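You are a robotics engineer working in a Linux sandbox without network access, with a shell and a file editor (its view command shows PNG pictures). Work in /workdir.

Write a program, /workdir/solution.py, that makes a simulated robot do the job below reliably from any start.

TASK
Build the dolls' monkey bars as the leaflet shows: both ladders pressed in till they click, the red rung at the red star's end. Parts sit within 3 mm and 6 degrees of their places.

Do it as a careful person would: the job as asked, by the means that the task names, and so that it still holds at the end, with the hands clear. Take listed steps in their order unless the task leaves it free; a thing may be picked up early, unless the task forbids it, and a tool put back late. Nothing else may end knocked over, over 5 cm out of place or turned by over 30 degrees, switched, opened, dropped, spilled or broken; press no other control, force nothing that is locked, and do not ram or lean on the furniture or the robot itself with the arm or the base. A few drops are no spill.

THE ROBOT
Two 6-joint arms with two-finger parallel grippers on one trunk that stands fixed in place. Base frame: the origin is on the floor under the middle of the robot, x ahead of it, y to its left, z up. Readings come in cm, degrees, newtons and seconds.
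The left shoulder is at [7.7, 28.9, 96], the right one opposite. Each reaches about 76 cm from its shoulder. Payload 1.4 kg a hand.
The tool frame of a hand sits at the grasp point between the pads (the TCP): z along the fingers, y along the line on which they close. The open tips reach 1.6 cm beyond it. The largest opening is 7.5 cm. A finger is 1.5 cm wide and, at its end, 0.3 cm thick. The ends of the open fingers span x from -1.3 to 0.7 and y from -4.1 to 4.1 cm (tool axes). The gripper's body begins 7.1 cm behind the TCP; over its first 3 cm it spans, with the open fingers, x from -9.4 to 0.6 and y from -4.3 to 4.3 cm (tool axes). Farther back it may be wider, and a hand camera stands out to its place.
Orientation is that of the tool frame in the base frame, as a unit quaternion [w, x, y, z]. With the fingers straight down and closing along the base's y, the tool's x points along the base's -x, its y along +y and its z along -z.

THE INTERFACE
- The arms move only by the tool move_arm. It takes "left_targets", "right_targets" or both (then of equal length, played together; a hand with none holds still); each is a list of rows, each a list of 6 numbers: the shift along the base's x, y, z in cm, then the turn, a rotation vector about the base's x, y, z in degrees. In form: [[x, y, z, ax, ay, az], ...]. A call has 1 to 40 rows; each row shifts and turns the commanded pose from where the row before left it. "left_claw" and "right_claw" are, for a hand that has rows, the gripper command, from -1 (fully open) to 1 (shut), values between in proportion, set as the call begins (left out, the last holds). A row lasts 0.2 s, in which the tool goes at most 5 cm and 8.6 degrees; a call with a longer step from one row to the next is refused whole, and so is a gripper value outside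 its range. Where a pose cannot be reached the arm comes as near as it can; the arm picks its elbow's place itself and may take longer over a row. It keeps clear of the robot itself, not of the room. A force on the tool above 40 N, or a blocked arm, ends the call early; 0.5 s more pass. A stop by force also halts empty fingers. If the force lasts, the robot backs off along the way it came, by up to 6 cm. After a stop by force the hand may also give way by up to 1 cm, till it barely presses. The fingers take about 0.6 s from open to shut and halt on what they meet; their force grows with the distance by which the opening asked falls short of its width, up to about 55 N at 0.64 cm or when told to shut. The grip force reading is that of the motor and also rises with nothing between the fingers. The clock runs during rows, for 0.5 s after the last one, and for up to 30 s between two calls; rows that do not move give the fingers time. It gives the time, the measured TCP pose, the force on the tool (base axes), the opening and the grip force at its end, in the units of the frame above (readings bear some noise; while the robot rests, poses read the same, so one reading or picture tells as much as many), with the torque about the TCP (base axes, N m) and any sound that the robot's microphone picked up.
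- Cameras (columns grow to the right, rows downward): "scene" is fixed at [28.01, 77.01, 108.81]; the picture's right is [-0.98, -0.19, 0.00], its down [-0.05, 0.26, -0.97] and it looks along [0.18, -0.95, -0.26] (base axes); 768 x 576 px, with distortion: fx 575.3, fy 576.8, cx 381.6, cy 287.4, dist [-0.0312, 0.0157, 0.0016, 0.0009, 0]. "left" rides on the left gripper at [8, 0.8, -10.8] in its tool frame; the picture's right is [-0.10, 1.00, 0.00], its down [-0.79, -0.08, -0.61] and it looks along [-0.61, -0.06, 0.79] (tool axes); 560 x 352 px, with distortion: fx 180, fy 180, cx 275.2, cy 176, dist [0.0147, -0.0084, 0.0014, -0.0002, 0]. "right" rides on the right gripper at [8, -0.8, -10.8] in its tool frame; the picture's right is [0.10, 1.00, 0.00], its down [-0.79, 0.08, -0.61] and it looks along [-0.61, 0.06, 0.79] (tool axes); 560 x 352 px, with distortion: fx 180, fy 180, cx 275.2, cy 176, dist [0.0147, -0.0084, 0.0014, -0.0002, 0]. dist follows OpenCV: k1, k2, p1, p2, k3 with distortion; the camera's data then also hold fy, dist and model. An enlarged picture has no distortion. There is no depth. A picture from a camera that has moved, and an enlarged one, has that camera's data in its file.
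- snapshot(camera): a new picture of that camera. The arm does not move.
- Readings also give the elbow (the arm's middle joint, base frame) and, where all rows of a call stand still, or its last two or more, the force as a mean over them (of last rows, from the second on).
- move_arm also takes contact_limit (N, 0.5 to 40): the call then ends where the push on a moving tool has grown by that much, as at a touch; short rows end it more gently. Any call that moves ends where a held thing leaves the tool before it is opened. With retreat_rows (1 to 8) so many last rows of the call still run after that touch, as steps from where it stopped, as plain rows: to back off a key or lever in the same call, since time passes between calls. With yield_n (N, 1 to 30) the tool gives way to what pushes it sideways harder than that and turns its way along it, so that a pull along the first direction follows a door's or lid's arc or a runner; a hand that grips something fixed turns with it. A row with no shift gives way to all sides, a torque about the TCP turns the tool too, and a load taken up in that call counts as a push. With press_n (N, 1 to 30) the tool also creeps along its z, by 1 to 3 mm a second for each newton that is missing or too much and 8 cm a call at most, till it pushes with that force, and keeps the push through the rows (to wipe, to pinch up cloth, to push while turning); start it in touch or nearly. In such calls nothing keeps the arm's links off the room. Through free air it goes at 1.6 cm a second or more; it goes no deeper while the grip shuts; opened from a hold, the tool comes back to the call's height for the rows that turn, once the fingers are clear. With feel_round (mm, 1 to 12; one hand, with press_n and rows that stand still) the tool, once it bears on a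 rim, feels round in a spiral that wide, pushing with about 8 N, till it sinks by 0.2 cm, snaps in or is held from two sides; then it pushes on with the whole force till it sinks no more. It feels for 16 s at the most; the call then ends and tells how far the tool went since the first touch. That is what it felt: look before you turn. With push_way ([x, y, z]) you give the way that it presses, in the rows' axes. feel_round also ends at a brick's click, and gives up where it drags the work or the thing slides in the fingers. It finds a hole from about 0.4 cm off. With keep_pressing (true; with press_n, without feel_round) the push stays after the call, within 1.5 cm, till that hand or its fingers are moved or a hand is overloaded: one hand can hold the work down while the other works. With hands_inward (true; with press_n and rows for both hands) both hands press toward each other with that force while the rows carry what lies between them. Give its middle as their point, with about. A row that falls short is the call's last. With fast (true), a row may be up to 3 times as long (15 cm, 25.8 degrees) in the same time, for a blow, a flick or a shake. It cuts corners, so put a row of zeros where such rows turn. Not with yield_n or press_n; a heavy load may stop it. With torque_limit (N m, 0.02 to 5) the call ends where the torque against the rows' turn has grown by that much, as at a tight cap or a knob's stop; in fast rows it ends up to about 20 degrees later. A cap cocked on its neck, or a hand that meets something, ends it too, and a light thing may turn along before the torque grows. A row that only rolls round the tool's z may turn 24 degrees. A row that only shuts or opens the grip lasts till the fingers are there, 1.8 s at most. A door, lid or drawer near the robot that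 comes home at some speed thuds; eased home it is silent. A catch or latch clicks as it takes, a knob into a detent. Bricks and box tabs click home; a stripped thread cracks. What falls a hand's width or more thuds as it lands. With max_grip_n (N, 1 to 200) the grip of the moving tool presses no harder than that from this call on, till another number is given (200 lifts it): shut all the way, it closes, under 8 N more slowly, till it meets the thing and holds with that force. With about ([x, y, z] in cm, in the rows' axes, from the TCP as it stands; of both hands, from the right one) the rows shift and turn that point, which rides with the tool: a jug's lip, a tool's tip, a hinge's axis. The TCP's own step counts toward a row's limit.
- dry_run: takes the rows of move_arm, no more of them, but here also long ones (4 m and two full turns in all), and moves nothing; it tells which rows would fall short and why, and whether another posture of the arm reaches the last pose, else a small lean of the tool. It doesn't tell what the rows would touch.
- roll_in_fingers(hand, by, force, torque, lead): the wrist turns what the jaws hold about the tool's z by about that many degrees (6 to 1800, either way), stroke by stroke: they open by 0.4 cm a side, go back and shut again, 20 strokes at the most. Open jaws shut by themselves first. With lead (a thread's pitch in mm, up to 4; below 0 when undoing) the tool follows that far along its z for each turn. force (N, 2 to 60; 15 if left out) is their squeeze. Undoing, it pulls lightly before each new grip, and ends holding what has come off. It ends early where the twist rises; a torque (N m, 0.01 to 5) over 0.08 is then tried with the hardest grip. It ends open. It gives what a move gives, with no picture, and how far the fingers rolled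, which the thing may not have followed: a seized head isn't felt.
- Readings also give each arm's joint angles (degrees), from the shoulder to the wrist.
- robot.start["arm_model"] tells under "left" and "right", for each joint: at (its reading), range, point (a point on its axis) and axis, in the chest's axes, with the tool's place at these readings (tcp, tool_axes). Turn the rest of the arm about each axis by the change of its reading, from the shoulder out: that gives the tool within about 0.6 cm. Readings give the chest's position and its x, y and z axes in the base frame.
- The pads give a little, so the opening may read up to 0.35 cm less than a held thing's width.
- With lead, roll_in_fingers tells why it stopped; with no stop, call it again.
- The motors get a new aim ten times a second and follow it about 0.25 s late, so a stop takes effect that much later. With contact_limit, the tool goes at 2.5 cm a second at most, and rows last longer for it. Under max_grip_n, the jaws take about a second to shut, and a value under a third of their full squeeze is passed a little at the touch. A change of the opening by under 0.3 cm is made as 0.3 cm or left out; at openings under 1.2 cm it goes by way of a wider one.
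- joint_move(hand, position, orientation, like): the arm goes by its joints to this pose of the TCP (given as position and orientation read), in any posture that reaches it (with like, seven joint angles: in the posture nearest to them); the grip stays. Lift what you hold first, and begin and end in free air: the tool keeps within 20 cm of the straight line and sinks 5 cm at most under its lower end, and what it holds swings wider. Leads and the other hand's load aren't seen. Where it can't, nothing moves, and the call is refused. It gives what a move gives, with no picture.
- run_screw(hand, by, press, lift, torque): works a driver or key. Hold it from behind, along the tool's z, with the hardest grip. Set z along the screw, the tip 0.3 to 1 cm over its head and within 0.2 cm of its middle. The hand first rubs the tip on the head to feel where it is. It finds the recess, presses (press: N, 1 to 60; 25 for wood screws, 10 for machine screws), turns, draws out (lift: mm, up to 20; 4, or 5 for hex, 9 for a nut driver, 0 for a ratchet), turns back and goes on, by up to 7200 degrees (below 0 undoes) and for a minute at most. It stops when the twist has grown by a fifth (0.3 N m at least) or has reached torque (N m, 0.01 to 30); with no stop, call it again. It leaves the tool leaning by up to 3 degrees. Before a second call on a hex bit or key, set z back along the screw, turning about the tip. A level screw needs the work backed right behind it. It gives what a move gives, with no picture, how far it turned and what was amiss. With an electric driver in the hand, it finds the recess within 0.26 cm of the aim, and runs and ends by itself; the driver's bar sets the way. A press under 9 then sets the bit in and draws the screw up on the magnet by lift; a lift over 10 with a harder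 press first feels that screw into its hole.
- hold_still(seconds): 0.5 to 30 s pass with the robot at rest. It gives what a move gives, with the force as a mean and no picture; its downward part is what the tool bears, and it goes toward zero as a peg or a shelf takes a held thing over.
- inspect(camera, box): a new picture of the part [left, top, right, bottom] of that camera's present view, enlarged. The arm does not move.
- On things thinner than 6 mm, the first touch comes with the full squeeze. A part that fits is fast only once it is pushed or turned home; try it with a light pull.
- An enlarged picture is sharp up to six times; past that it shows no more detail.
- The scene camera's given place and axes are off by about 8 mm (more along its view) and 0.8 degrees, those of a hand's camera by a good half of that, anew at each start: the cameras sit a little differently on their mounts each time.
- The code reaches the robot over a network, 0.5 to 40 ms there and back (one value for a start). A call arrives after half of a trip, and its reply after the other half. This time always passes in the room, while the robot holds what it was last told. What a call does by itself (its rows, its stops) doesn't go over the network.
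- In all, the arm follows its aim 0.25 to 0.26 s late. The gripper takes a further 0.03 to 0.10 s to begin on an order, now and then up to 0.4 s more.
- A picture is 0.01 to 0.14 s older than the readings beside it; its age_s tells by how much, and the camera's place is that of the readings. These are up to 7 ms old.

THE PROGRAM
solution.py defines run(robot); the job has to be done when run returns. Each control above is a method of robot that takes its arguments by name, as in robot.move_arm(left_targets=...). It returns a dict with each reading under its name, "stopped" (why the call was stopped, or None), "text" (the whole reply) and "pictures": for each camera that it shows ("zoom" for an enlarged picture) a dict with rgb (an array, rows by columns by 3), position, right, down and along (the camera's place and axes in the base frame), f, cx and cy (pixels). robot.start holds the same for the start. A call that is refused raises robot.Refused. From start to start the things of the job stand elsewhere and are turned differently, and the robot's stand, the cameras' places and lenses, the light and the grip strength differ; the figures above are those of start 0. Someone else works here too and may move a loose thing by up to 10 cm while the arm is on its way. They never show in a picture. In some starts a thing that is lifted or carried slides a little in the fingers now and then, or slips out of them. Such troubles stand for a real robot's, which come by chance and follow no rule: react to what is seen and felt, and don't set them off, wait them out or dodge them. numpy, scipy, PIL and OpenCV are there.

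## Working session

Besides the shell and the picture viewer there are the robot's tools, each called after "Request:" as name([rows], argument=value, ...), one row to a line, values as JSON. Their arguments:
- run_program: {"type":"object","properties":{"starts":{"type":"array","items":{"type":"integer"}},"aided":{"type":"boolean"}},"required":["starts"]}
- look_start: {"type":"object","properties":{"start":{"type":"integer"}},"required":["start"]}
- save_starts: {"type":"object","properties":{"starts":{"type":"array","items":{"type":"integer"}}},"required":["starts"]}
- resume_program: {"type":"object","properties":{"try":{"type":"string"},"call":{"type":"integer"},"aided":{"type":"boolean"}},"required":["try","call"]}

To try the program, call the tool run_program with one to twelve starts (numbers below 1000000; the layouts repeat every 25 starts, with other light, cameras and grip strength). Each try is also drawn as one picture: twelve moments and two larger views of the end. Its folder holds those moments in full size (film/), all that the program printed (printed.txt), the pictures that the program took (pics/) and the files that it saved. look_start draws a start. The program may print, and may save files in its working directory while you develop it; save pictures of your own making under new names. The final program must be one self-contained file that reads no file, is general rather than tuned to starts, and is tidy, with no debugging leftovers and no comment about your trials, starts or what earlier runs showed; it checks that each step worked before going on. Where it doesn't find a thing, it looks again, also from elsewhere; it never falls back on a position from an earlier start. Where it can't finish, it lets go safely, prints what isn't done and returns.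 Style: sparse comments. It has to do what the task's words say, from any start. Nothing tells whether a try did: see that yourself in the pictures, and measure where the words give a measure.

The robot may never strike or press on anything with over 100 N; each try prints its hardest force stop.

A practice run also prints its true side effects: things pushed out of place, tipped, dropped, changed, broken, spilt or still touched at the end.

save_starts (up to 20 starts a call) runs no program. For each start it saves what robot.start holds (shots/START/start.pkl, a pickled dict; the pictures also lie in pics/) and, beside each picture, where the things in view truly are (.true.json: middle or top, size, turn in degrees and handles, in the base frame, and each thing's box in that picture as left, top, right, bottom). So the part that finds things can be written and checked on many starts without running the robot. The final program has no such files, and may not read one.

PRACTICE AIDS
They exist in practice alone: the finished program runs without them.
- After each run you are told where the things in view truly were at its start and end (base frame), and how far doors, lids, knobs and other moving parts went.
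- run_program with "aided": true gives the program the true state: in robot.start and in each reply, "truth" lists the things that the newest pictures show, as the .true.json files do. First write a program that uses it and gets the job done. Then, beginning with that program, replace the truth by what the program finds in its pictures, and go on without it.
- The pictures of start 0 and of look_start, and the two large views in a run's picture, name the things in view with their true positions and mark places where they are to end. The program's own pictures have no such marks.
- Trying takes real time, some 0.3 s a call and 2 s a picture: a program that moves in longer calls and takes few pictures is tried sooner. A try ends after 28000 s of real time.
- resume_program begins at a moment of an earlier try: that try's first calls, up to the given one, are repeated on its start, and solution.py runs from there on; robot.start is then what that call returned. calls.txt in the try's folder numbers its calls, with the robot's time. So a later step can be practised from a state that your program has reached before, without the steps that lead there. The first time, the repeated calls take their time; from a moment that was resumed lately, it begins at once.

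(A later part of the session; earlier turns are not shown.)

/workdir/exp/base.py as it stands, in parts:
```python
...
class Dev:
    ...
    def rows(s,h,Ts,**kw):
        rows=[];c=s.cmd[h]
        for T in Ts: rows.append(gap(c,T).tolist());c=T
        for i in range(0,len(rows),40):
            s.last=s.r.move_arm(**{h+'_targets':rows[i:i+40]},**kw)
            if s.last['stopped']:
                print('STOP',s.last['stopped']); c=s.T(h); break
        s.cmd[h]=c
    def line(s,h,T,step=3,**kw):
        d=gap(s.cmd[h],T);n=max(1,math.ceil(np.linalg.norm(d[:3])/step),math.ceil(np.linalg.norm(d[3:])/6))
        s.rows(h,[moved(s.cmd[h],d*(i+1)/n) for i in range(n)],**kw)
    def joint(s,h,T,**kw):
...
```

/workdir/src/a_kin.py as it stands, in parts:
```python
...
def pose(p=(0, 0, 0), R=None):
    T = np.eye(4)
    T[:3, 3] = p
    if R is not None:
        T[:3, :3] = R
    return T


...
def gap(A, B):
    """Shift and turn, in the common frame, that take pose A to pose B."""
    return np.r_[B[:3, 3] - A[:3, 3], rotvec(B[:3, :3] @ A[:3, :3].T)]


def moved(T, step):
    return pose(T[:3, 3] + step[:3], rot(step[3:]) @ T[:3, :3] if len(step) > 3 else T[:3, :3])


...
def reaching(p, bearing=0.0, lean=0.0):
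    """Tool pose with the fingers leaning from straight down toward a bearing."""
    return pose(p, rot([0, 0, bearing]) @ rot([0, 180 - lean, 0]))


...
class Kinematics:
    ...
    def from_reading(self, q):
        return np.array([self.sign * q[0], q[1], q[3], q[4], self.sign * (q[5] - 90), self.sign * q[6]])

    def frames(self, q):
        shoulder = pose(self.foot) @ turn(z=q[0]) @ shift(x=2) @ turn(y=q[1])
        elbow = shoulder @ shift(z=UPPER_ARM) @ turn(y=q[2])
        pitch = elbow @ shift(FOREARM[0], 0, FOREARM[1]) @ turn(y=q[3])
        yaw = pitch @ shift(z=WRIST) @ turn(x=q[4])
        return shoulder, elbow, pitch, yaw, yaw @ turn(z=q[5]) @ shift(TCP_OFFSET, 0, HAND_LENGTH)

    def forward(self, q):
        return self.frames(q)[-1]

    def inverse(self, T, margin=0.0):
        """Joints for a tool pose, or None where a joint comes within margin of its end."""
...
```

View /workdir/v/a.png

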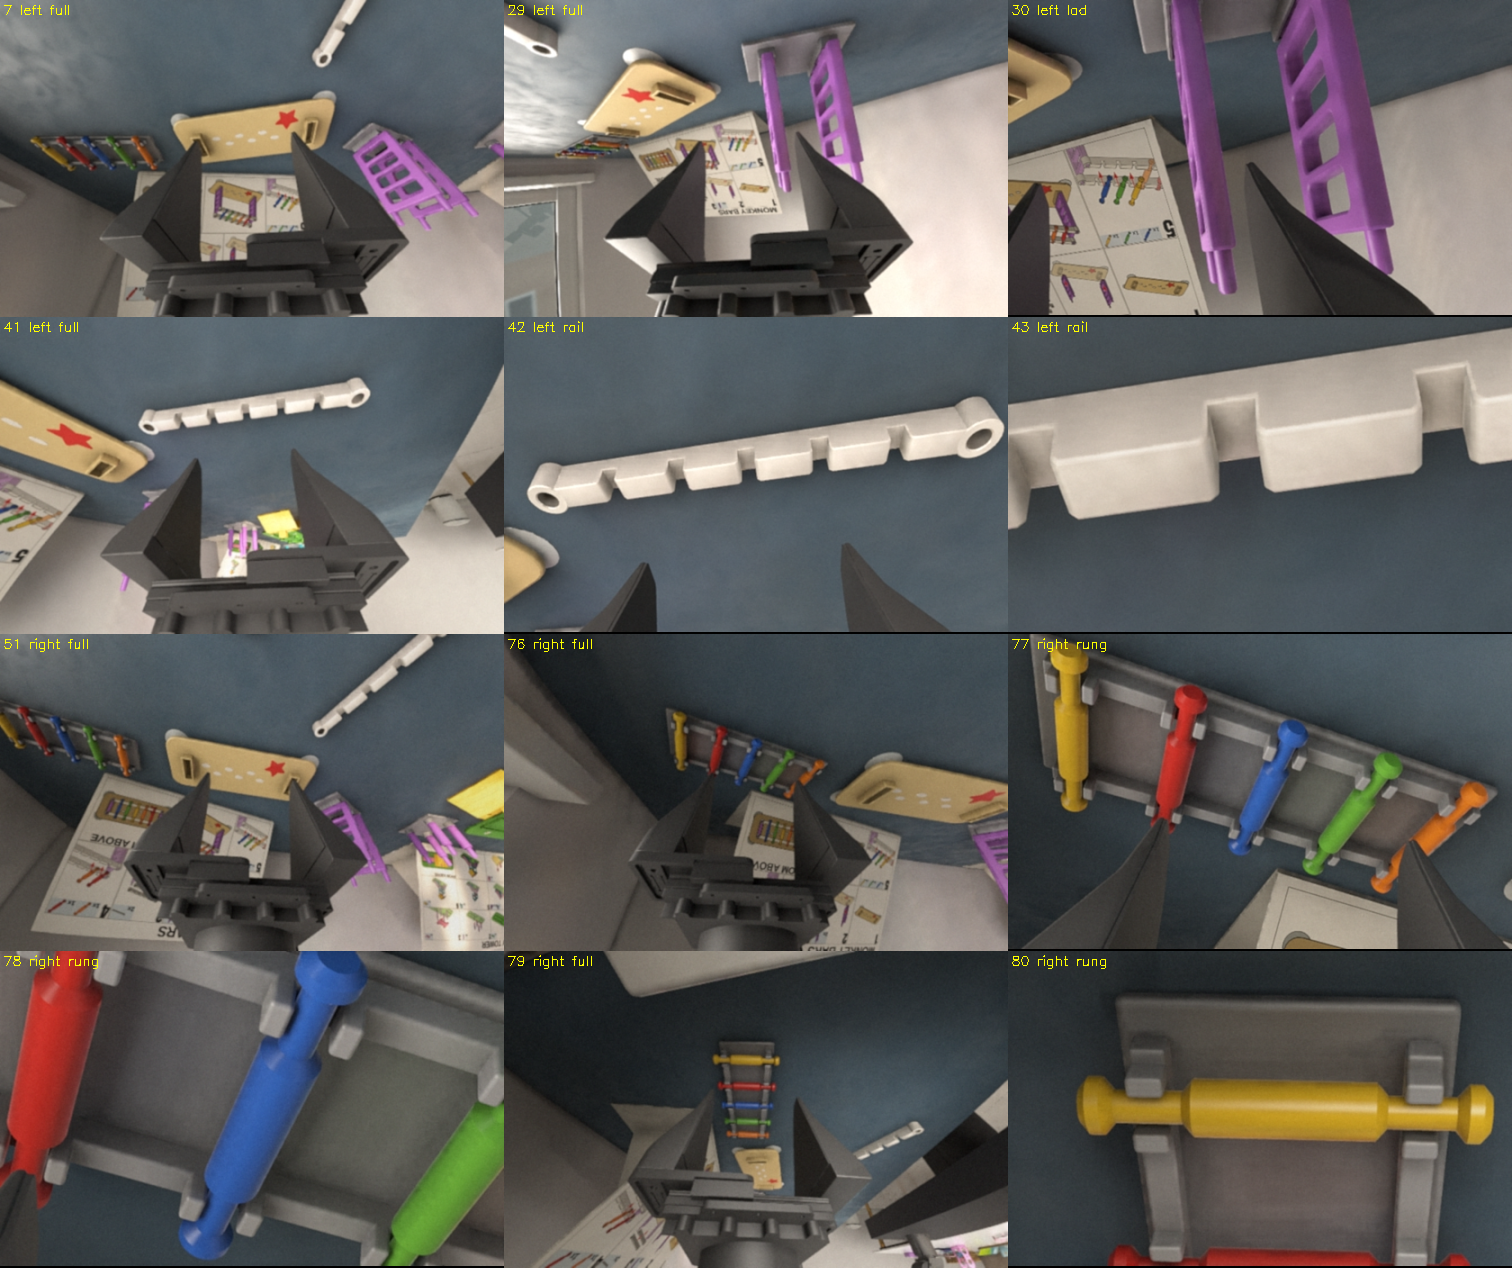

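```bash
cd /workdir && cat > exp/e4.py <<'EOF'
def est(k,r,h):
    q=k.from_reading(r[h+'_joint angles']);w,x,y,z=r[h+'_orientation'];T=pose(r[h+'_position'],Rotation.from_quat([x,y,z,w]).as_matrix())
    def f(p):
        F=k.frames(p);return np.r_[(p-q)/.03,gap(T,F[4])/([.01]*3+[.04]*3),(F[1][:3,3]-r[h+'_elbow'])/.01]
    J=np.array([(f(q+e*.01)-f(q))/.01 for e in np.eye(6)]).T
    return q-np.linalg.lstsq(J,f(q),rcond=None)[0]
def run(robot):
    D=Dev(robot);h='right';k=D.k[h];rng=np.random.default_rng(0)
    def go(qs): D.rows(h,[k.forward(q) for q in qs])
    for P in (reaching((56,-5,92),0,48),):
        D.joint(h,P);q0=k.inverse(P);print('q0',q0)
        up=k.inverse(moved(P,np.array([0,0,2.])))-q0;print('up',up)
        for size,n in ((1,1),(1,3),(2,1),(2,2),(2,5),(3,3)):
            back=np.array([.4,-1,1,-1,1,1])*size;E=[];t0=D.last['t']
            for i in range(6):
                q=q0+rng.normal(size=6)*.2
                go([q+back,q+back]+[q+back*(1-(j+1)/n) for j in range(n)])
                E.append(q-est(k,D.last,h))
            E=np.array(E);print(size,n,'mean',E[1:].mean(0),'sd',E[1:].std(0),'first',E[0]-E[1:].mean(0),round(D.last['t']-t0,1))
            back=-back;E=[]
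            for i in range(4):
                q=q0+rng.normal(size=6)*.2
                go([q+back,q+back]+[q+back*(1-(j+1)/n) for j in range(n)])
                E.append(q-est(k,D.last,h))
            E=np.array(E);print('    rev',E[1:].mean(0),'sd',E[1:].std(0))
        # resync
        for i in range(2):
            T=D.T(h);x,y,z,w=Rotation.from_matrix(T[:3,:3]).as_quat();t0=D.last['t']
            D.last=robot.joint_move(hand=h,position=T[:3,3].tolist(),orientation=[w,x,y,z]);print('jm',gap(T,D.T(h)),D.last['t']-t0,D.last['text'][:200].replace('\n',' | '))
            D.cmd[h]=T;D.line(h,P)
            for s in (2,-2):
                back=np.array([.4,-1,1,-1,1,1])*s;E=[]
                for i in range(2):
                    go([q0+back,q0+back,q0+back/2,q0])
                print('   after',q0-est(k,D.last,h))
EOF
cat src/a_kin.py exp/base.py exp/e4.py > solution.py
```

```text
(no output)
```

Request:
run_program(starts=[0,1])

```text
start 0: the program ran to its end; ended at 104 s after 73 calls; force stops 0; side effects: none; picture: runs/009_start0/film.png
truly, at the start (base frame, cm): notched rail middle [35.9, 15.1, 74.9], turned -27.0 degrees; notched rail middle [29.8, -11.3, 74.9], turned -125.0 degrees; red rung middle [54.9, -34.9, 75.6], turned -100.0 degrees; orange rung middle [57.1, -22.0, 75.6], turned -100.0 degrees; yellow rung middle [54.1, -39.4, 75.6], turned -100.0 degrees; green rung middle [56.3, -26.3, 75.6], turned -100.0 degrees; blue rung middle [55.6, -30.7, 75.6], turned -100.0 degrees; end ladder middle [65.6, 28.4, 82.6], turned -120.0 degrees; end ladder middle [62.2, 22.5, 82.6], turned -120.0 degrees; ladder holder middle [63.9, 25.4, 74.9], turned -120.0 degrees; rung holder middle [55.6, -30.6, 75.0], turned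 -100.0 degrees
truly, at the end (base frame, cm): notched rail middle [35.9, 15.1, 74.9], turned -27.0 degrees; notched rail middle [29.8, -11.3, 74.9], turned -125.0 degrees; red rung middle [54.9, -34.9, 75.6], turned -100.0 degrees; orange rung middle [57.1, -22.0, 75.6], turned -100.0 degrees; yellow rung middle [54.1, -39.4, 75.6], turned -100.0 degrees; green rung middle [56.3, -26.3, 75.6], turned -100.0 degrees; blue rung middle [55.6, -30.7, 75.6], turned -100.0 degrees; end ladder middle [65.6, 28.4, 82.6], turned -120.0 degrees; end ladder middle [62.2, 22.5, 82.6], turned -120.0 degrees; monkey bars leaflet middle [77.9, -10.6, 87.3], turned -104.0 degrees; rung holder middle [55.6, -30.6, 75.0], turned -100.0 degrees; ladder holder middle [63.9, 25.4, 74.9], turned -120.0 degrees
q0 [31.63 37.09 78.77 20.74 22.94 22.4 ]
up [ 0.   -0.85 -3.23  4.08  0.    0.  ]
1 1 mean [-0.03  0.57 -0.6   0.28 -0.2  -0.29] sd [0.15 0.11 0.14 0.12 0.08 0.09] first [ 0.11 -0.01 -0.25  0.07  0.27  0.19] 6.7
    rev [ 0.13 -0.22  0.11 -0.12  0.42  0.08] sd [0.11 0.09 0.3  0.24 0.06 0.1 ]
1 3 mean [-0.1   0.41 -0.8   0.44 -0.31 -0.4 ] sd [0.09 0.16 0.16 0.13 0.14 0.12] first [ 0.22 -0.38  0.39 -0.37 -0.02 -0.07] 9.1
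    rev [ 0.01 -0.04 -0.07 -0.09  0.4   0.25] sd [0.17 0.09 0.29 0.39 0.02 0.09]
2 1 mean [-0.23  0.97 -0.87  0.52 -0.16 -0.27] sd [0.04 0.08 0.28 0.26 0.15 0.11] first [ 0.04  0.09 -0.28 -0.17  0.05 -0.09] 6.9
    rev [ 0.28 -0.63  0.24 -0.61  0.57  0.23] sd [0.05 0.08 0.08 0.11 0.08 0.05]
2 2 mean [-0.23  1.   -0.84  0.58 -0.3  -0.31] sd [0.08 0.08 0.1  0.06 0.15 0.12] first [0.01 0.05 0.   0.12 0.04 0.09] 8.0
    rev [ 0.19 -0.58 -0.03 -0.17  0.48  0.29] sd [0.05 0.14 0.39 0.21 0.07 0.03]
2 5 mean [-0.22  1.05 -1.03  0.51 -0.22 -0.38] sd [0.11 0.07 0.14 0.17 0.19 0.09] first [-0.1  -0.01  0.07 -0.14 -0.34 -0.08] 11.6
    rev [ 0.17 -0.5   0.03 -0.39  0.4   0.3 ] sd [0.04 0.06 0.24 0.24 0.09 0.1 ]
3 3 mean [-0.25  1.12 -0.93  0.53 -0.3  -0.4 ] sd [0.04 0.1  0.13 0.24 0.11 0.13] first [0.11 0.03 0.04 0.05 0.21 0.22] 9.1
    rev [ 0.24 -0.37 -0.45 -0.2   0.4   0.3 ] sd [0.12 0.16 0.1  0.05 0.15 0.07]
jm [-0.02 -0.02 -0.11 -0.05  0.15  0.1 ] 0.7000000000000028 t: 91.0 | left_position: [31.97, 9.23, 96.32] | left_orientation: [0.0, 0.002, 1.0, -0.003] | left_wrist_force: [0.1, -0.3, 0.3] | left_wrist_torque: [0.01, 0.04, 0.03] | left_gripper_width: 7.5 | left_grip_force
   after [-0.23  0.92 -0.4   0.37 -0.27  0.02]
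   after [ 0.24 -1.04  0.65 -0.95  0.64  0.12]
jm [-0.04 -0.08 -0.16 -0.21  0.25 -0.09] 0.7000000000000028 t: 97.7 | left_position: [31.97, 9.23, 96.32] | left_orientation: [0.0, 0.002, 1.0, -0.003] | left_wrist_force: [-0.1, 0.4, 0.2] | left_wrist_torque: [0.02, 0.0, 0.01] | left_gripper_width: 7.5 | left_grip_force:
   after [-0.23  0.8  -0.2   0.26 -0.04 -0.19]
   after [ 0.17 -1.13  0.8  -0.83  0.4   0.11]

start 1: the program ran to its end; ended at 104 s after 73 calls; force stops 0; side effects: none; picture: runs/009_start1/film.png
truly, at the start (base frame, cm): notched rail middle [51.3, 16.6, 74.9], turned 74.0 degrees; notched rail middle [38.2, -6.9, 74.9], turned 15.0 degrees; red rung middle [49.0, -31.7, 75.6], turned -77.0 degrees; orange rung middle [46.1, -18.9, 75.6], turned -77.0 degrees; yellow rung middle [50.0, -36.1, 75.6], turned -77.0 degrees; green rung middle [47.0, -23.2, 75.6], turned -77.0 degrees; blue rung middle [48.0, -27.5, 75.6], turned -77.0 degrees; end ladder middle [67.1, 29.2, 82.6], turned -114.0 degrees; end ladder middle [64.4, 23.0, 82.6], turned -114.0 degrees; rung holder middle [48.0, -27.4, 75.0], turned -77.0 degrees
truly, at the end (base frame, cm): notched rail middle [51.3, 16.6, 74.9], turned 74.0 degrees; notched rail middle [38.2, -6.9, 74.9], turned 15.0 degrees; red rung middle [49.0, -31.7, 75.6], turned -77.0 degrees; orange rung middle [46.1, -18.9, 75.6], turned -77.0 degrees; yellow rung middle [50.0, -36.1, 75.6], turned -77.0 degrees; green rung middle [47.0, -23.2, 75.6], turned -77.0 degrees; blue rung middle [48.0, -27.5, 75.6], turned -77.0 degrees; end ladder middle [67.1, 29.2, 82.6], turned -114.0 degrees; end ladder middle [64.4, 23.0, 82.6], turned -114.0 degrees; monkey bars leaflet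 middle [73.6, -5.5, 87.3], turned -92.0 degrees; rung holder middle [48.0, -27.4, 75.0], turned -77.0 degrees; ladder holder middle [65.7, 26.1, 74.9], turned -114.0 degrees
q0 [31.63 37.09 78.77 20.74 22.94 22.4 ]
up [ 0.   -0.85 -3.23  4.08  0.    0.  ]
1 1 mean [-0.08  0.42 -0.17  0.01 -0.1  -0.35] sd [0.11 0.14 0.07 0.17 0.02 0.1 ] first [0.2  0.15 0.01 0.05 0.01 0.16] 6.8
    rev [ 0.03 -0.33  0.35 -0.01  0.25  0.34] sd [0.05 0.09 0.16 0.05 0.09 0.08]
1 3 mean [-0.14  0.25 -0.63  0.33 -0.24 -0.44] sd [0.09 0.2  0.13 0.17 0.09 0.16] first [ 0.1  -0.69  0.54 -0.36  0.04  0.18] 9.1
    rev [ 0.08 -0.18  0.17 -0.15  0.28  0.31] sd [0.15 0.08 0.16 0.07 0.07 0.09]
2 1 mean [-0.18  0.8  -0.69  0.22 -0.15 -0.32] sd [0.15 0.12 0.28 0.24 0.2  0.07] first [-0.02 -0.05  0.29 -0.34  0.04 -0.15] 6.7
    rev [ 0.17 -0.71 -0.19  0.06  0.2   0.23] sd [0.06 0.11 0.04 0.15 0.05 0.26]
2 2 mean [-0.2   0.77 -0.85  0.6  -0.18 -0.26] sd [0.09 0.06 0.28 0.28 0.13 0.08] first [-0.09 -0.06  0.46 -0.4   0.11 -0.02] 8.3
    rev [ 0.15 -0.7   0.36 -0.44  0.17  0.26] sd [0.08 0.09 0.14 0.28 0.11 0.  ]
2 5 mean [-0.24  0.89 -0.84  0.37 -0.31 -0.4 ] sd [0.06 0.05 0.13 0.16 0.12 0.16] first [-0.08 -0.08  0.11  0.06 -0.02 -0.03] 11.6
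    rev [ 0.14 -0.62 -0.09 -0.19  0.19  0.24] sd [0.05 0.06 0.25 0.28 0.08 0.02]
3 3 mean [-0.29  1.16 -0.89  0.46 -0.23 -0.31] sd [0.05 0.11 0.25 0.19 0.2  0.11] first [-0.06 -0.24  0.16 -0.08 -0.39 -0.1 ] 9.1
    rev [ 0.25 -0.53 -0.12 -0.51  0.33  0.31] sd [0.07 0.04 0.06 0.2  0.12 0.08]
jm [-0.03 -0.06 -0.2  -0.21  0.25 -0.09] 0.6999999999999886 t: 91.1 | left_position: [26.99, 4.84, 96.29] | left_orientation: [0.004, 0.0, 1.0, -0.001] | left_wrist_force: [0.7, 0.1, 1.2] | left_wrist_torque: [-0.01, -0.05, -0.02] | left_gripper_width: 7.5 | left_grip_for
   after [-0.27  0.8  -0.9   0.45 -0.18 -0.5 ]
   after [ 0.15 -1.17  0.49 -0.56  0.32  0.43]
jm [-0.02 -0.07 -0.18 -0.06  0.1  -0.15] 0.7000000000000028 t: 97.8 | left_position: [26.99, 4.85, 96.29] | left_orientation: [0.004, 0.0, 1.0, -0.001] | left_wrist_force: [-0.6, -0.4, 0.2] | left_wrist_torque: [0.0, 0.01, -0.01] | left_gripper_width: 7.5 | left_grip_forc
   after [-0.2   0.45 -0.05  0.06 -0.16 -0.34]
   after [ 0.31 -0.87  0.38 -0.57  0.52  0.39]
```

```bash
cd /workdir && python3 - <<'EOF'
s=open('exp/e4.py').read()
s=s[:s.index('def run')]+'''
def run(robot):
    D=Dev(robot);rng=np.random.default_rng(0)
    for h,P in (('right',reaching((58,-2,91),0,50)),('left',reaching((57,10,84),0,70))):
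        k=D.k[h]
        def go(qs): D.rows(h,[k.forward(q) for q in qs])
        D.joint(h,moved(P,np.array([-8,0,8.])));D.joint(h,P);q0=k.inverse(P);print('q0',q0)
        for name,lift,side,n in (('a',2,np.array([.6,0,0,0,1.5,1.5]),2),('b',2,np.zeros(6),2),('c',3,np.array([.6,-1,0,0,1.5,1.5]),1)):
            lag=np.zeros(6);E=[];F=[];G=[]
            for i in range(12):
                T=moved(P,np.r_[rng.normal(size=3)*.1,rng.normal(size=3)*.2]);q=k.inverse(T)
                back=k.inverse(moved(T,np.array([0,0,lift*1.])))-q+side
                a=q+lag
                go([a+back,a+back]+[a+back*(1-(j+1)/n) for j in range(n)])
                m=est(k,D.last,h);lag+=(q-m)*(1 if i<1 else .5)
                E.append(gap(T,k.forward(m)))
                down=k.inverse(moved(T,np.array([0,0,-.8])))-q
                if i%2: go([a+down])
                else: go([a+np.array([0,.85,0,0,0,0])])
                (F if i%2 else G).append(gap(k.forward(m),D.T(h)))
            print(name,'hover rms',np.sqrt((np.array(E[2:])**2).mean(0)),'lag',lag)
            print('   line',np.mean(F,0),np.std(F,0));print('   j2  ',np.mean(G,0),np.std(G,0))
        D.joint(h,reaching((30,38 if h=='left' else -38,100),0,0))
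'''
open('exp/e5.py','w').write(s)
EOF
cat src/a_kin.py exp/base.py exp/e5.py > solution.py
```

```text
(no output)
```

Request:
run_program(starts=[1])

```text
start 1: the program crashed; ended at 8 s after 5 calls; force stops 0; side effects: none; picture: runs/010_start1/film.png
truly, at the start (base frame, cm): notched rail middle [51.3, 16.6, 74.9], turned 74.0 degrees; notched rail middle [38.2, -6.9, 74.9], turned 15.0 degrees; red rung middle [49.0, -31.7, 75.6], turned -77.0 degrees; orange rung middle [46.1, -18.9, 75.6], turned -77.0 degrees; yellow rung middle [50.0, -36.1, 75.6], turned -77.0 degrees; green rung middle [47.0, -23.2, 75.6], turned -77.0 degrees; blue rung middle [48.0, -27.5, 75.6], turned -77.0 degrees; end ladder middle [67.1, 29.2, 82.6], turned -114.0 degrees; end ladder middle [64.4, 23.0, 82.6], turned -114.0 degrees; rung holder middle [48.0, -27.4, 75.0], turned -77.0 degrees
truly, at the end (base frame, cm): notched rail middle [51.3, 16.6, 74.9], turned 74.0 degrees; notched rail middle [38.2, -6.9, 74.9], turned 15.0 degrees; red rung middle [49.0, -31.7, 75.6], turned -77.0 degrees; orange rung middle [46.1, -18.9, 75.6], turned -77.0 degrees; yellow rung middle [50.0, -36.1, 75.6], turned -77.0 degrees; green rung middle [47.0, -23.2, 75.6], turned -77.0 degrees; blue rung middle [48.0, -27.5, 75.6], turned -77.0 degrees; end ladder middle [67.1, 29.2, 82.6], turned -114.0 degrees; end ladder middle [64.4, 23.0, 82.6], turned -114.0 degrees; monkey bars leaflet middle [73.6, -5.5, 87.3], turned -92.0 degrees; rung holder middle [48.0, -27.4, 75.0], turned -77.0 degrees; ladder holder middle [65.7, 26.1, 74.9], turned -114.0 degrees
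q0 [33.63 44.55 69.49 21.18 25.11 23.15]
Traceback (most recent call last):
  File "solution.py", line 201, in run
    go([a+back,a+back]+[a+back*(1-(j+1)/n) for j in range(n)])
    ~~^^^^^^^^^^^^^^^^^^^^^^^^^^^^^^^^^^^^^^^^^^^^^^^^^^^^^^^^
  File "solution.py", line 193, in go
    def go(qs): D.rows(h,[k.forward(q) for q in qs])
                ~~~~~~^^^^^^^^^^^^^^^^^^^^^^^^^^^^^^
  File "solution.py", line 149, in rows
    s.last=s.r.move_arm(**{h+'_targets':rows[i:i+40]},**kw)
           ~~~~~~~~~~~~^^^^^^^^^^^^^^^^^^^^^^^^^^^^^^^^^^^^
Refused: row 1 steps farther than a row can; nothing moved
```

```bash
cd /workdir && python3 - <<'EOF'
s=open('exp/e5.py').read()
s=s.replace("go([a+back,a+back]+","D.line(h,k.forward(a+back));go([a+back]+").replace("('c',3,np.array([.6,-1,0,0,1.5,1.5]),1)","('c',1.2,np.array([.6,-1,0,0,1.5,1.5]),1)")
open('exp/e5.py','w').write(s)
EOF
cat src/a_kin.py exp/base.py exp/e5.py > solution.py
```

```text
(no output)
```

Request:
run_program(starts=[1])

```text
start 1: the program ran to its end; ended at 202 s after 222 calls; force stops 0; side effects: none; picture: runs/011_start1/film.png
truly, at the start (base frame, cm): notched rail middle [51.3, 16.6, 74.9], turned 74.0 degrees; notched rail middle [38.2, -6.9, 74.9], turned 15.0 degrees; red rung middle [49.0, -31.7, 75.6], turned -77.0 degrees; orange rung middle [46.1, -18.9, 75.6], turned -77.0 degrees; yellow rung middle [50.0, -36.1, 75.6], turned -77.0 degrees; green rung middle [47.0, -23.2, 75.6], turned -77.0 degrees; blue rung middle [48.0, -27.5, 75.6], turned -77.0 degrees; end ladder middle [67.1, 29.2, 82.6], turned -114.0 degrees; end ladder middle [64.4, 23.0, 82.6], turned -114.0 degrees; rung holder middle [48.0, -27.4, 75.0], turned -77.0 degrees
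truly, at the end (base frame, cm): notched rail middle [51.3, 16.6, 74.9], turned 74.0 degrees; notched rail middle [38.2, -6.9, 74.9], turned 15.0 degrees; red rung middle [49.0, -31.7, 75.6], turned -77.0 degrees; orange rung middle [46.1, -18.9, 75.6], turned -77.0 degrees; yellow rung middle [50.0, -36.1, 75.6], turned -77.0 degrees; green rung middle [47.0, -23.2, 75.6], turned -77.0 degrees; blue rung middle [48.0, -27.5, 75.6], turned -77.0 degrees; end ladder middle [67.1, 29.2, 82.6], turned -114.0 degrees; end ladder middle [64.4, 23.0, 82.6], turned -114.0 degrees; rung holder middle [48.0, -27.4, 75.0], turned -77.0 degrees; tower roof middle [50.3, 53.5, 76.9], turned -93.0 degrees; tower post middle [62.0, 50.0, 79.2], turned -90.0 degrees; tower post middle [62.0, 56.0, 79.2], turned -90.0 degrees; tower post middle [67.6, 50.0, 79.2], turned -90.0 degrees
STOP stopped in row 20 (right hand): the arm was blocked (forearm on the other arm); the commanded pose is now the measured one
q0 [33.63 44.55 69.49 21.18 25.11 23.15]
a hover rms [0.07 0.07 0.69 0.38 0.45 0.18] lag [-0.24 -0.01  0.36 -0.25 -0.14 -0.34]
   line [ 0.03 -0.01 -0.53  0.12 -0.15 -0.05] [0.09 0.05 0.28 0.16 0.27 0.04]
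   j2   [-0.06 -0.04 -0.5  -0.23  0.34  0.18] [0.07 0.08 0.43 0.32 0.29 0.16]
b hover rms [0.07 0.08 0.43 0.37 0.47 0.15] lag [-0.12 -0.56  0.94 -0.7   0.1   0.07]
   line [ 0.03  0.01 -0.48  0.18 -0.27 -0.01] [0.05 0.02 0.14 0.07 0.14 0.08]
   j2   [-0.03 -0.03 -0.33 -0.1   0.18  0.  ] [0.05 0.03 0.28 0.16 0.22 0.08]
c hover rms [0.14 0.1  0.26 0.29 0.26 0.24] lag [-0.14  0.55  0.46 -0.21  0.07 -0.05]
   line [-0.09 -0.05 -0.71 -0.04  0.09  0.01] [0.1  0.06 0.16 0.15 0.2  0.15]
   j2   [-0.17 -0.03 -0.82 -0.41  0.71  0.14] [0.06 0.09 0.16 0.17 0.17 0.21]
q0 [-28.47  40.32 113.98 -41.81 -26.61 -10.51]
a hover rms [0.15 0.12 0.19 0.21 0.3  0.14] lag [-0.02  0.88 -0.39 -0.63 -0.13 -0.12]
   line [-0.1   0.02 -0.99  0.19  0.34 -0.05] [0.05 0.03 0.13 0.17 0.2  0.07]
   j2   [-0.15  0.05 -0.8   0.28  0.57  0.06] [0.04 0.06 0.09 0.07 0.14 0.12]
b hover rms [0.16 0.1  0.21 0.29 0.34 0.18] lag [ 0.06  1.04 -0.5  -0.49 -0.   -0.03]
   line [-0.06  0.05 -0.99  0.17  0.33  0.06] [0.04 0.06 0.13 0.06 0.13 0.06]
   j2   [-0.11  0.05 -0.81  0.33  0.53 -0.03] [0.05 0.08 0.06 0.14 0.14 0.12]
c hover rms [0.18 0.14 0.26 0.25 0.43 0.21] lag [-0.11  0.91 -0.01 -0.26 -0.2  -0.14]
   line [-0.15  0.06 -1.13  0.3   0.58  0.11] [0.05 0.05 0.08 0.14 0.07 0.17]
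   j2   [-0.21  0.07 -0.95  0.35  0.87  0.13] [0.05 0.08 0.11 0.17 0.2  0.15]
```

```bash
cd /workdir && ls runs/*/rec.pkl; cat exp/e2.py; python3 an2.py runs/007_start0/rec.pkl 2>/dev/null | head -40 || true
```

```text
runs/007_start3/rec.pkl
runs/008_start0/rec.pkl
def run(robot):
    D=Dev(robot);h='right';k=D.k[h];rec=[]
    def note(tag): rec.append((tag,D.cmd[h].copy(),{a:v for a,v in D.last.items() if a not in('pictures','text')}))
    note('start')
    D.joint(h,reaching((54,-3,92),0,46));note('go')
    q0=k.inverse(D.cmd[h])
    for j in range(6):
        q=q0.copy();st=[.08,.15,.15,.15,.15,.15][j]
        for sg in [1]*14+[-1]*22+[1]*8:
            q[j]+=sg*st;D.rows(h,[k.forward(q)]);note(('step',j))
    rng=np.random.default_rng(0)
    for amp in (1.3,1.8):
      for n in range(10):
        qt=q0+rng.normal(size=6)*0.6;d=np.array([.17,.75,.7,.5,.5,.33])
        D.joint(h,k.forward(qt));D.rows(h,[k.forward(qt+d*a*(-1)**i) for i,a in enumerate(np.linspace(amp,.7,12))]+[k.forward(qt)]);note(('dither',amp))
    for n in range(4):
        D.last=robot.hold_still(seconds=2);note('hold')
    pickle.dump(rec,open('rec.pkl','wb'))
```

```bash
cd /workdir && python3 an2.py runs/007_start3/rec.pkl 2>/dev/null | cut -c1-260 | head -34
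```

```text
chi 6.040879964479494
0 q  [ -1   3   7  20  25  32  41  52  56  75  82  87  96 106 106  99  84  84  84  77  73  71  60  54  35  27  27  15   9   1  -2 -16 -16 -26 -50 -44 -45 -42 -34 -28 -28 -18 -13 -13]
  err [  9  13  17  12  15  16  15  12  16   5   6   9   8   6  -2  -3   4  -4 -12 -13 -17 -23 -20 -22 -11 -11 -19 -15 -17 -17 -22 -16 -24 -22  -6 -20 -11  -6  -6  -4   4   2   5  13]
  others drift [0.47 0.06 0.07 0.14 0.09 0.16]
1 q  [-40 -40 -27 -26 -23  12  11  16  87  87  86  89 118 128 120 120 120 119 119 120 116 117 113 115 115  98  95  89  92  52  47  34  23  22  10 -11 -11  -8  -8  -8  -7  -8  -7  -2]
  err [  55   70   72   86   98   78   94  104   48   63   79   91   77   82   75   60   45   31   16    0  -11  -27  -38  -55  -70  -68  -80  -89 -107  -82  -92  -94  -98 -112 -115 -109  -94  -82  -67  -52  -38  -22   -8
    2]
  others drift [0.05 0.57 0.14 0.16 0.06 0.03]
2 q  [ -2  14  55  62  92  91 104 131 136 133 169 203 199 208 195 197 194 188 167 149 123 126 126  95  90  90  65  56  34  15  -5 -13 -36 -38 -75 -74 -75 -78 -70 -65 -32 -19   1  27]
  err [ 17  16 -10  -2 -17  -1   1 -11  -1  17  -4 -23  -4   2   0 -17 -29 -38 -32 -29 -18 -36 -51 -35 -45 -60 -50 -56 -49 -45 -40 -47 -39 -52 -30 -46 -30 -12  -5   5 -13 -11 -16 -27]
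  others drift [0.05 0.04 0.9  0.15 0.05 0.04]
3 q  [ -35    4    3    6   61   62   61   61  124  134  134  134  212  213  213  213  174  174  173  153  152  151  112  112   75   81   75   52   51   10   15  -39  -36  -37  -79  -79  -79  -79 -106  -32  -36  -33  -32
  -32]
  err [ 50  26  42  54  14  28  44  59  11  16  31  46 -17  -3 -18 -33  -9 -24 -38 -33 -47 -61 -37 -52 -30 -51 -60 -52 -66 -40 -60 -21 -39 -53 -26 -41 -26 -11  31 -28  -9   3  17  32]
  others drift [0.04 0.03 0.21 0.93 0.05 0.02]
4 q  [ 16  16  36  37  45  51 100  98  96  97 137 136 157 201 191 191 192 191 114 116 116 116 116  68  68  68  65  -4   2  -1  -1 -22 -52 -50 -91 -90 -91 -90 -91 -91 -51 -54  -3  -2]
  err [ -1  14   9  23  30  39   5  22  39  53  28  44  38   9   4 -11 -27 -41  21   4 -11 -26 -41  -8 -23 -38 -50   4 -17 -29 -44 -38 -23 -40 -14 -30 -14   0  16  31   6  24 -12   2]
  others drift [0.05 0.02 0.09 0.16 0.88 0.08]
5 q  [  -5   -5   67   60   60   60   60   96   96   97  139  141  141  141  141  141  141  136  137  137   88   88   87   87   38   38   38  -13   -7   -7  -62  -56  -56  -56 -105 -105 -105 -105 -105  -70  -71  -71  -14
  -14]
  err [ 20  35 -22   0  15  30  45  24  39  53  26  39  54  69  54  39  24  14  -2 -17  17   2 -12 -27   7  -8 -23  13  -8 -23  17  -4 -19 -34   0 -15   0  15  30  10  26  41  -1  14]
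  others drift [0.03 0.02 0.06 0.1  0.04 0.84]
('dither', 1.3) [-0.01  0.05 -0.04 -0.27  0.05  0.05] [0.1  0.04 0.04]
('dither', 1.3) [-0.01 -0.07 -0.48 -0.13 -0.03 -0.05] [0.22 0.14 0.4 ]
('dither', 1.3) [-0.04 -0.11  0.2  -0.11  0.    0.07] [-0.02 -0.05 -0.01]
('dither', 1.3) [ 0.08 -0.6   0.81 -0.42 -0.07  0.11] [-0.18  0.    0.12]
('dither', 1.3) [ 0.15 -0.25 -0.04  0.12  0.04 -0.05] [-0.08  0.11  0.23]
('dither', 1.3) [-0.04  0.06 -0.02 -0.11  0.06  0.14] [ 0.06 -0.01 -0.02]
('dither', 1.3) [-0.01  0.31 -0.48  0.42  0.05  0.18] [ 0.04  0.01 -0.06]
('dither', 1.3) [-0.01  0.06 -0.36  0.46 -0.01  0.23] [-0.    0.    0.08]
('dither', 1.3) [-0.07 -0.14  0.31 -0.13 -0.1  -0.06] [-0.04 -0.08 -0.05]
('dither', 1.3) [-0.02 -0.18  0.67 -0.49 -0.04 -0.08] [-0.09 -0.07 -0.16]
('dither', 1.8) [ 0.02 -0.12 -0.06 -0.14 -0.    0.21] [0.06 0.08 0.18]
('dither', 1.8) [-0.04 -0.32  0.41 -0.05  0.04 -0.05] [-0.09 -0.13  0.05]
```

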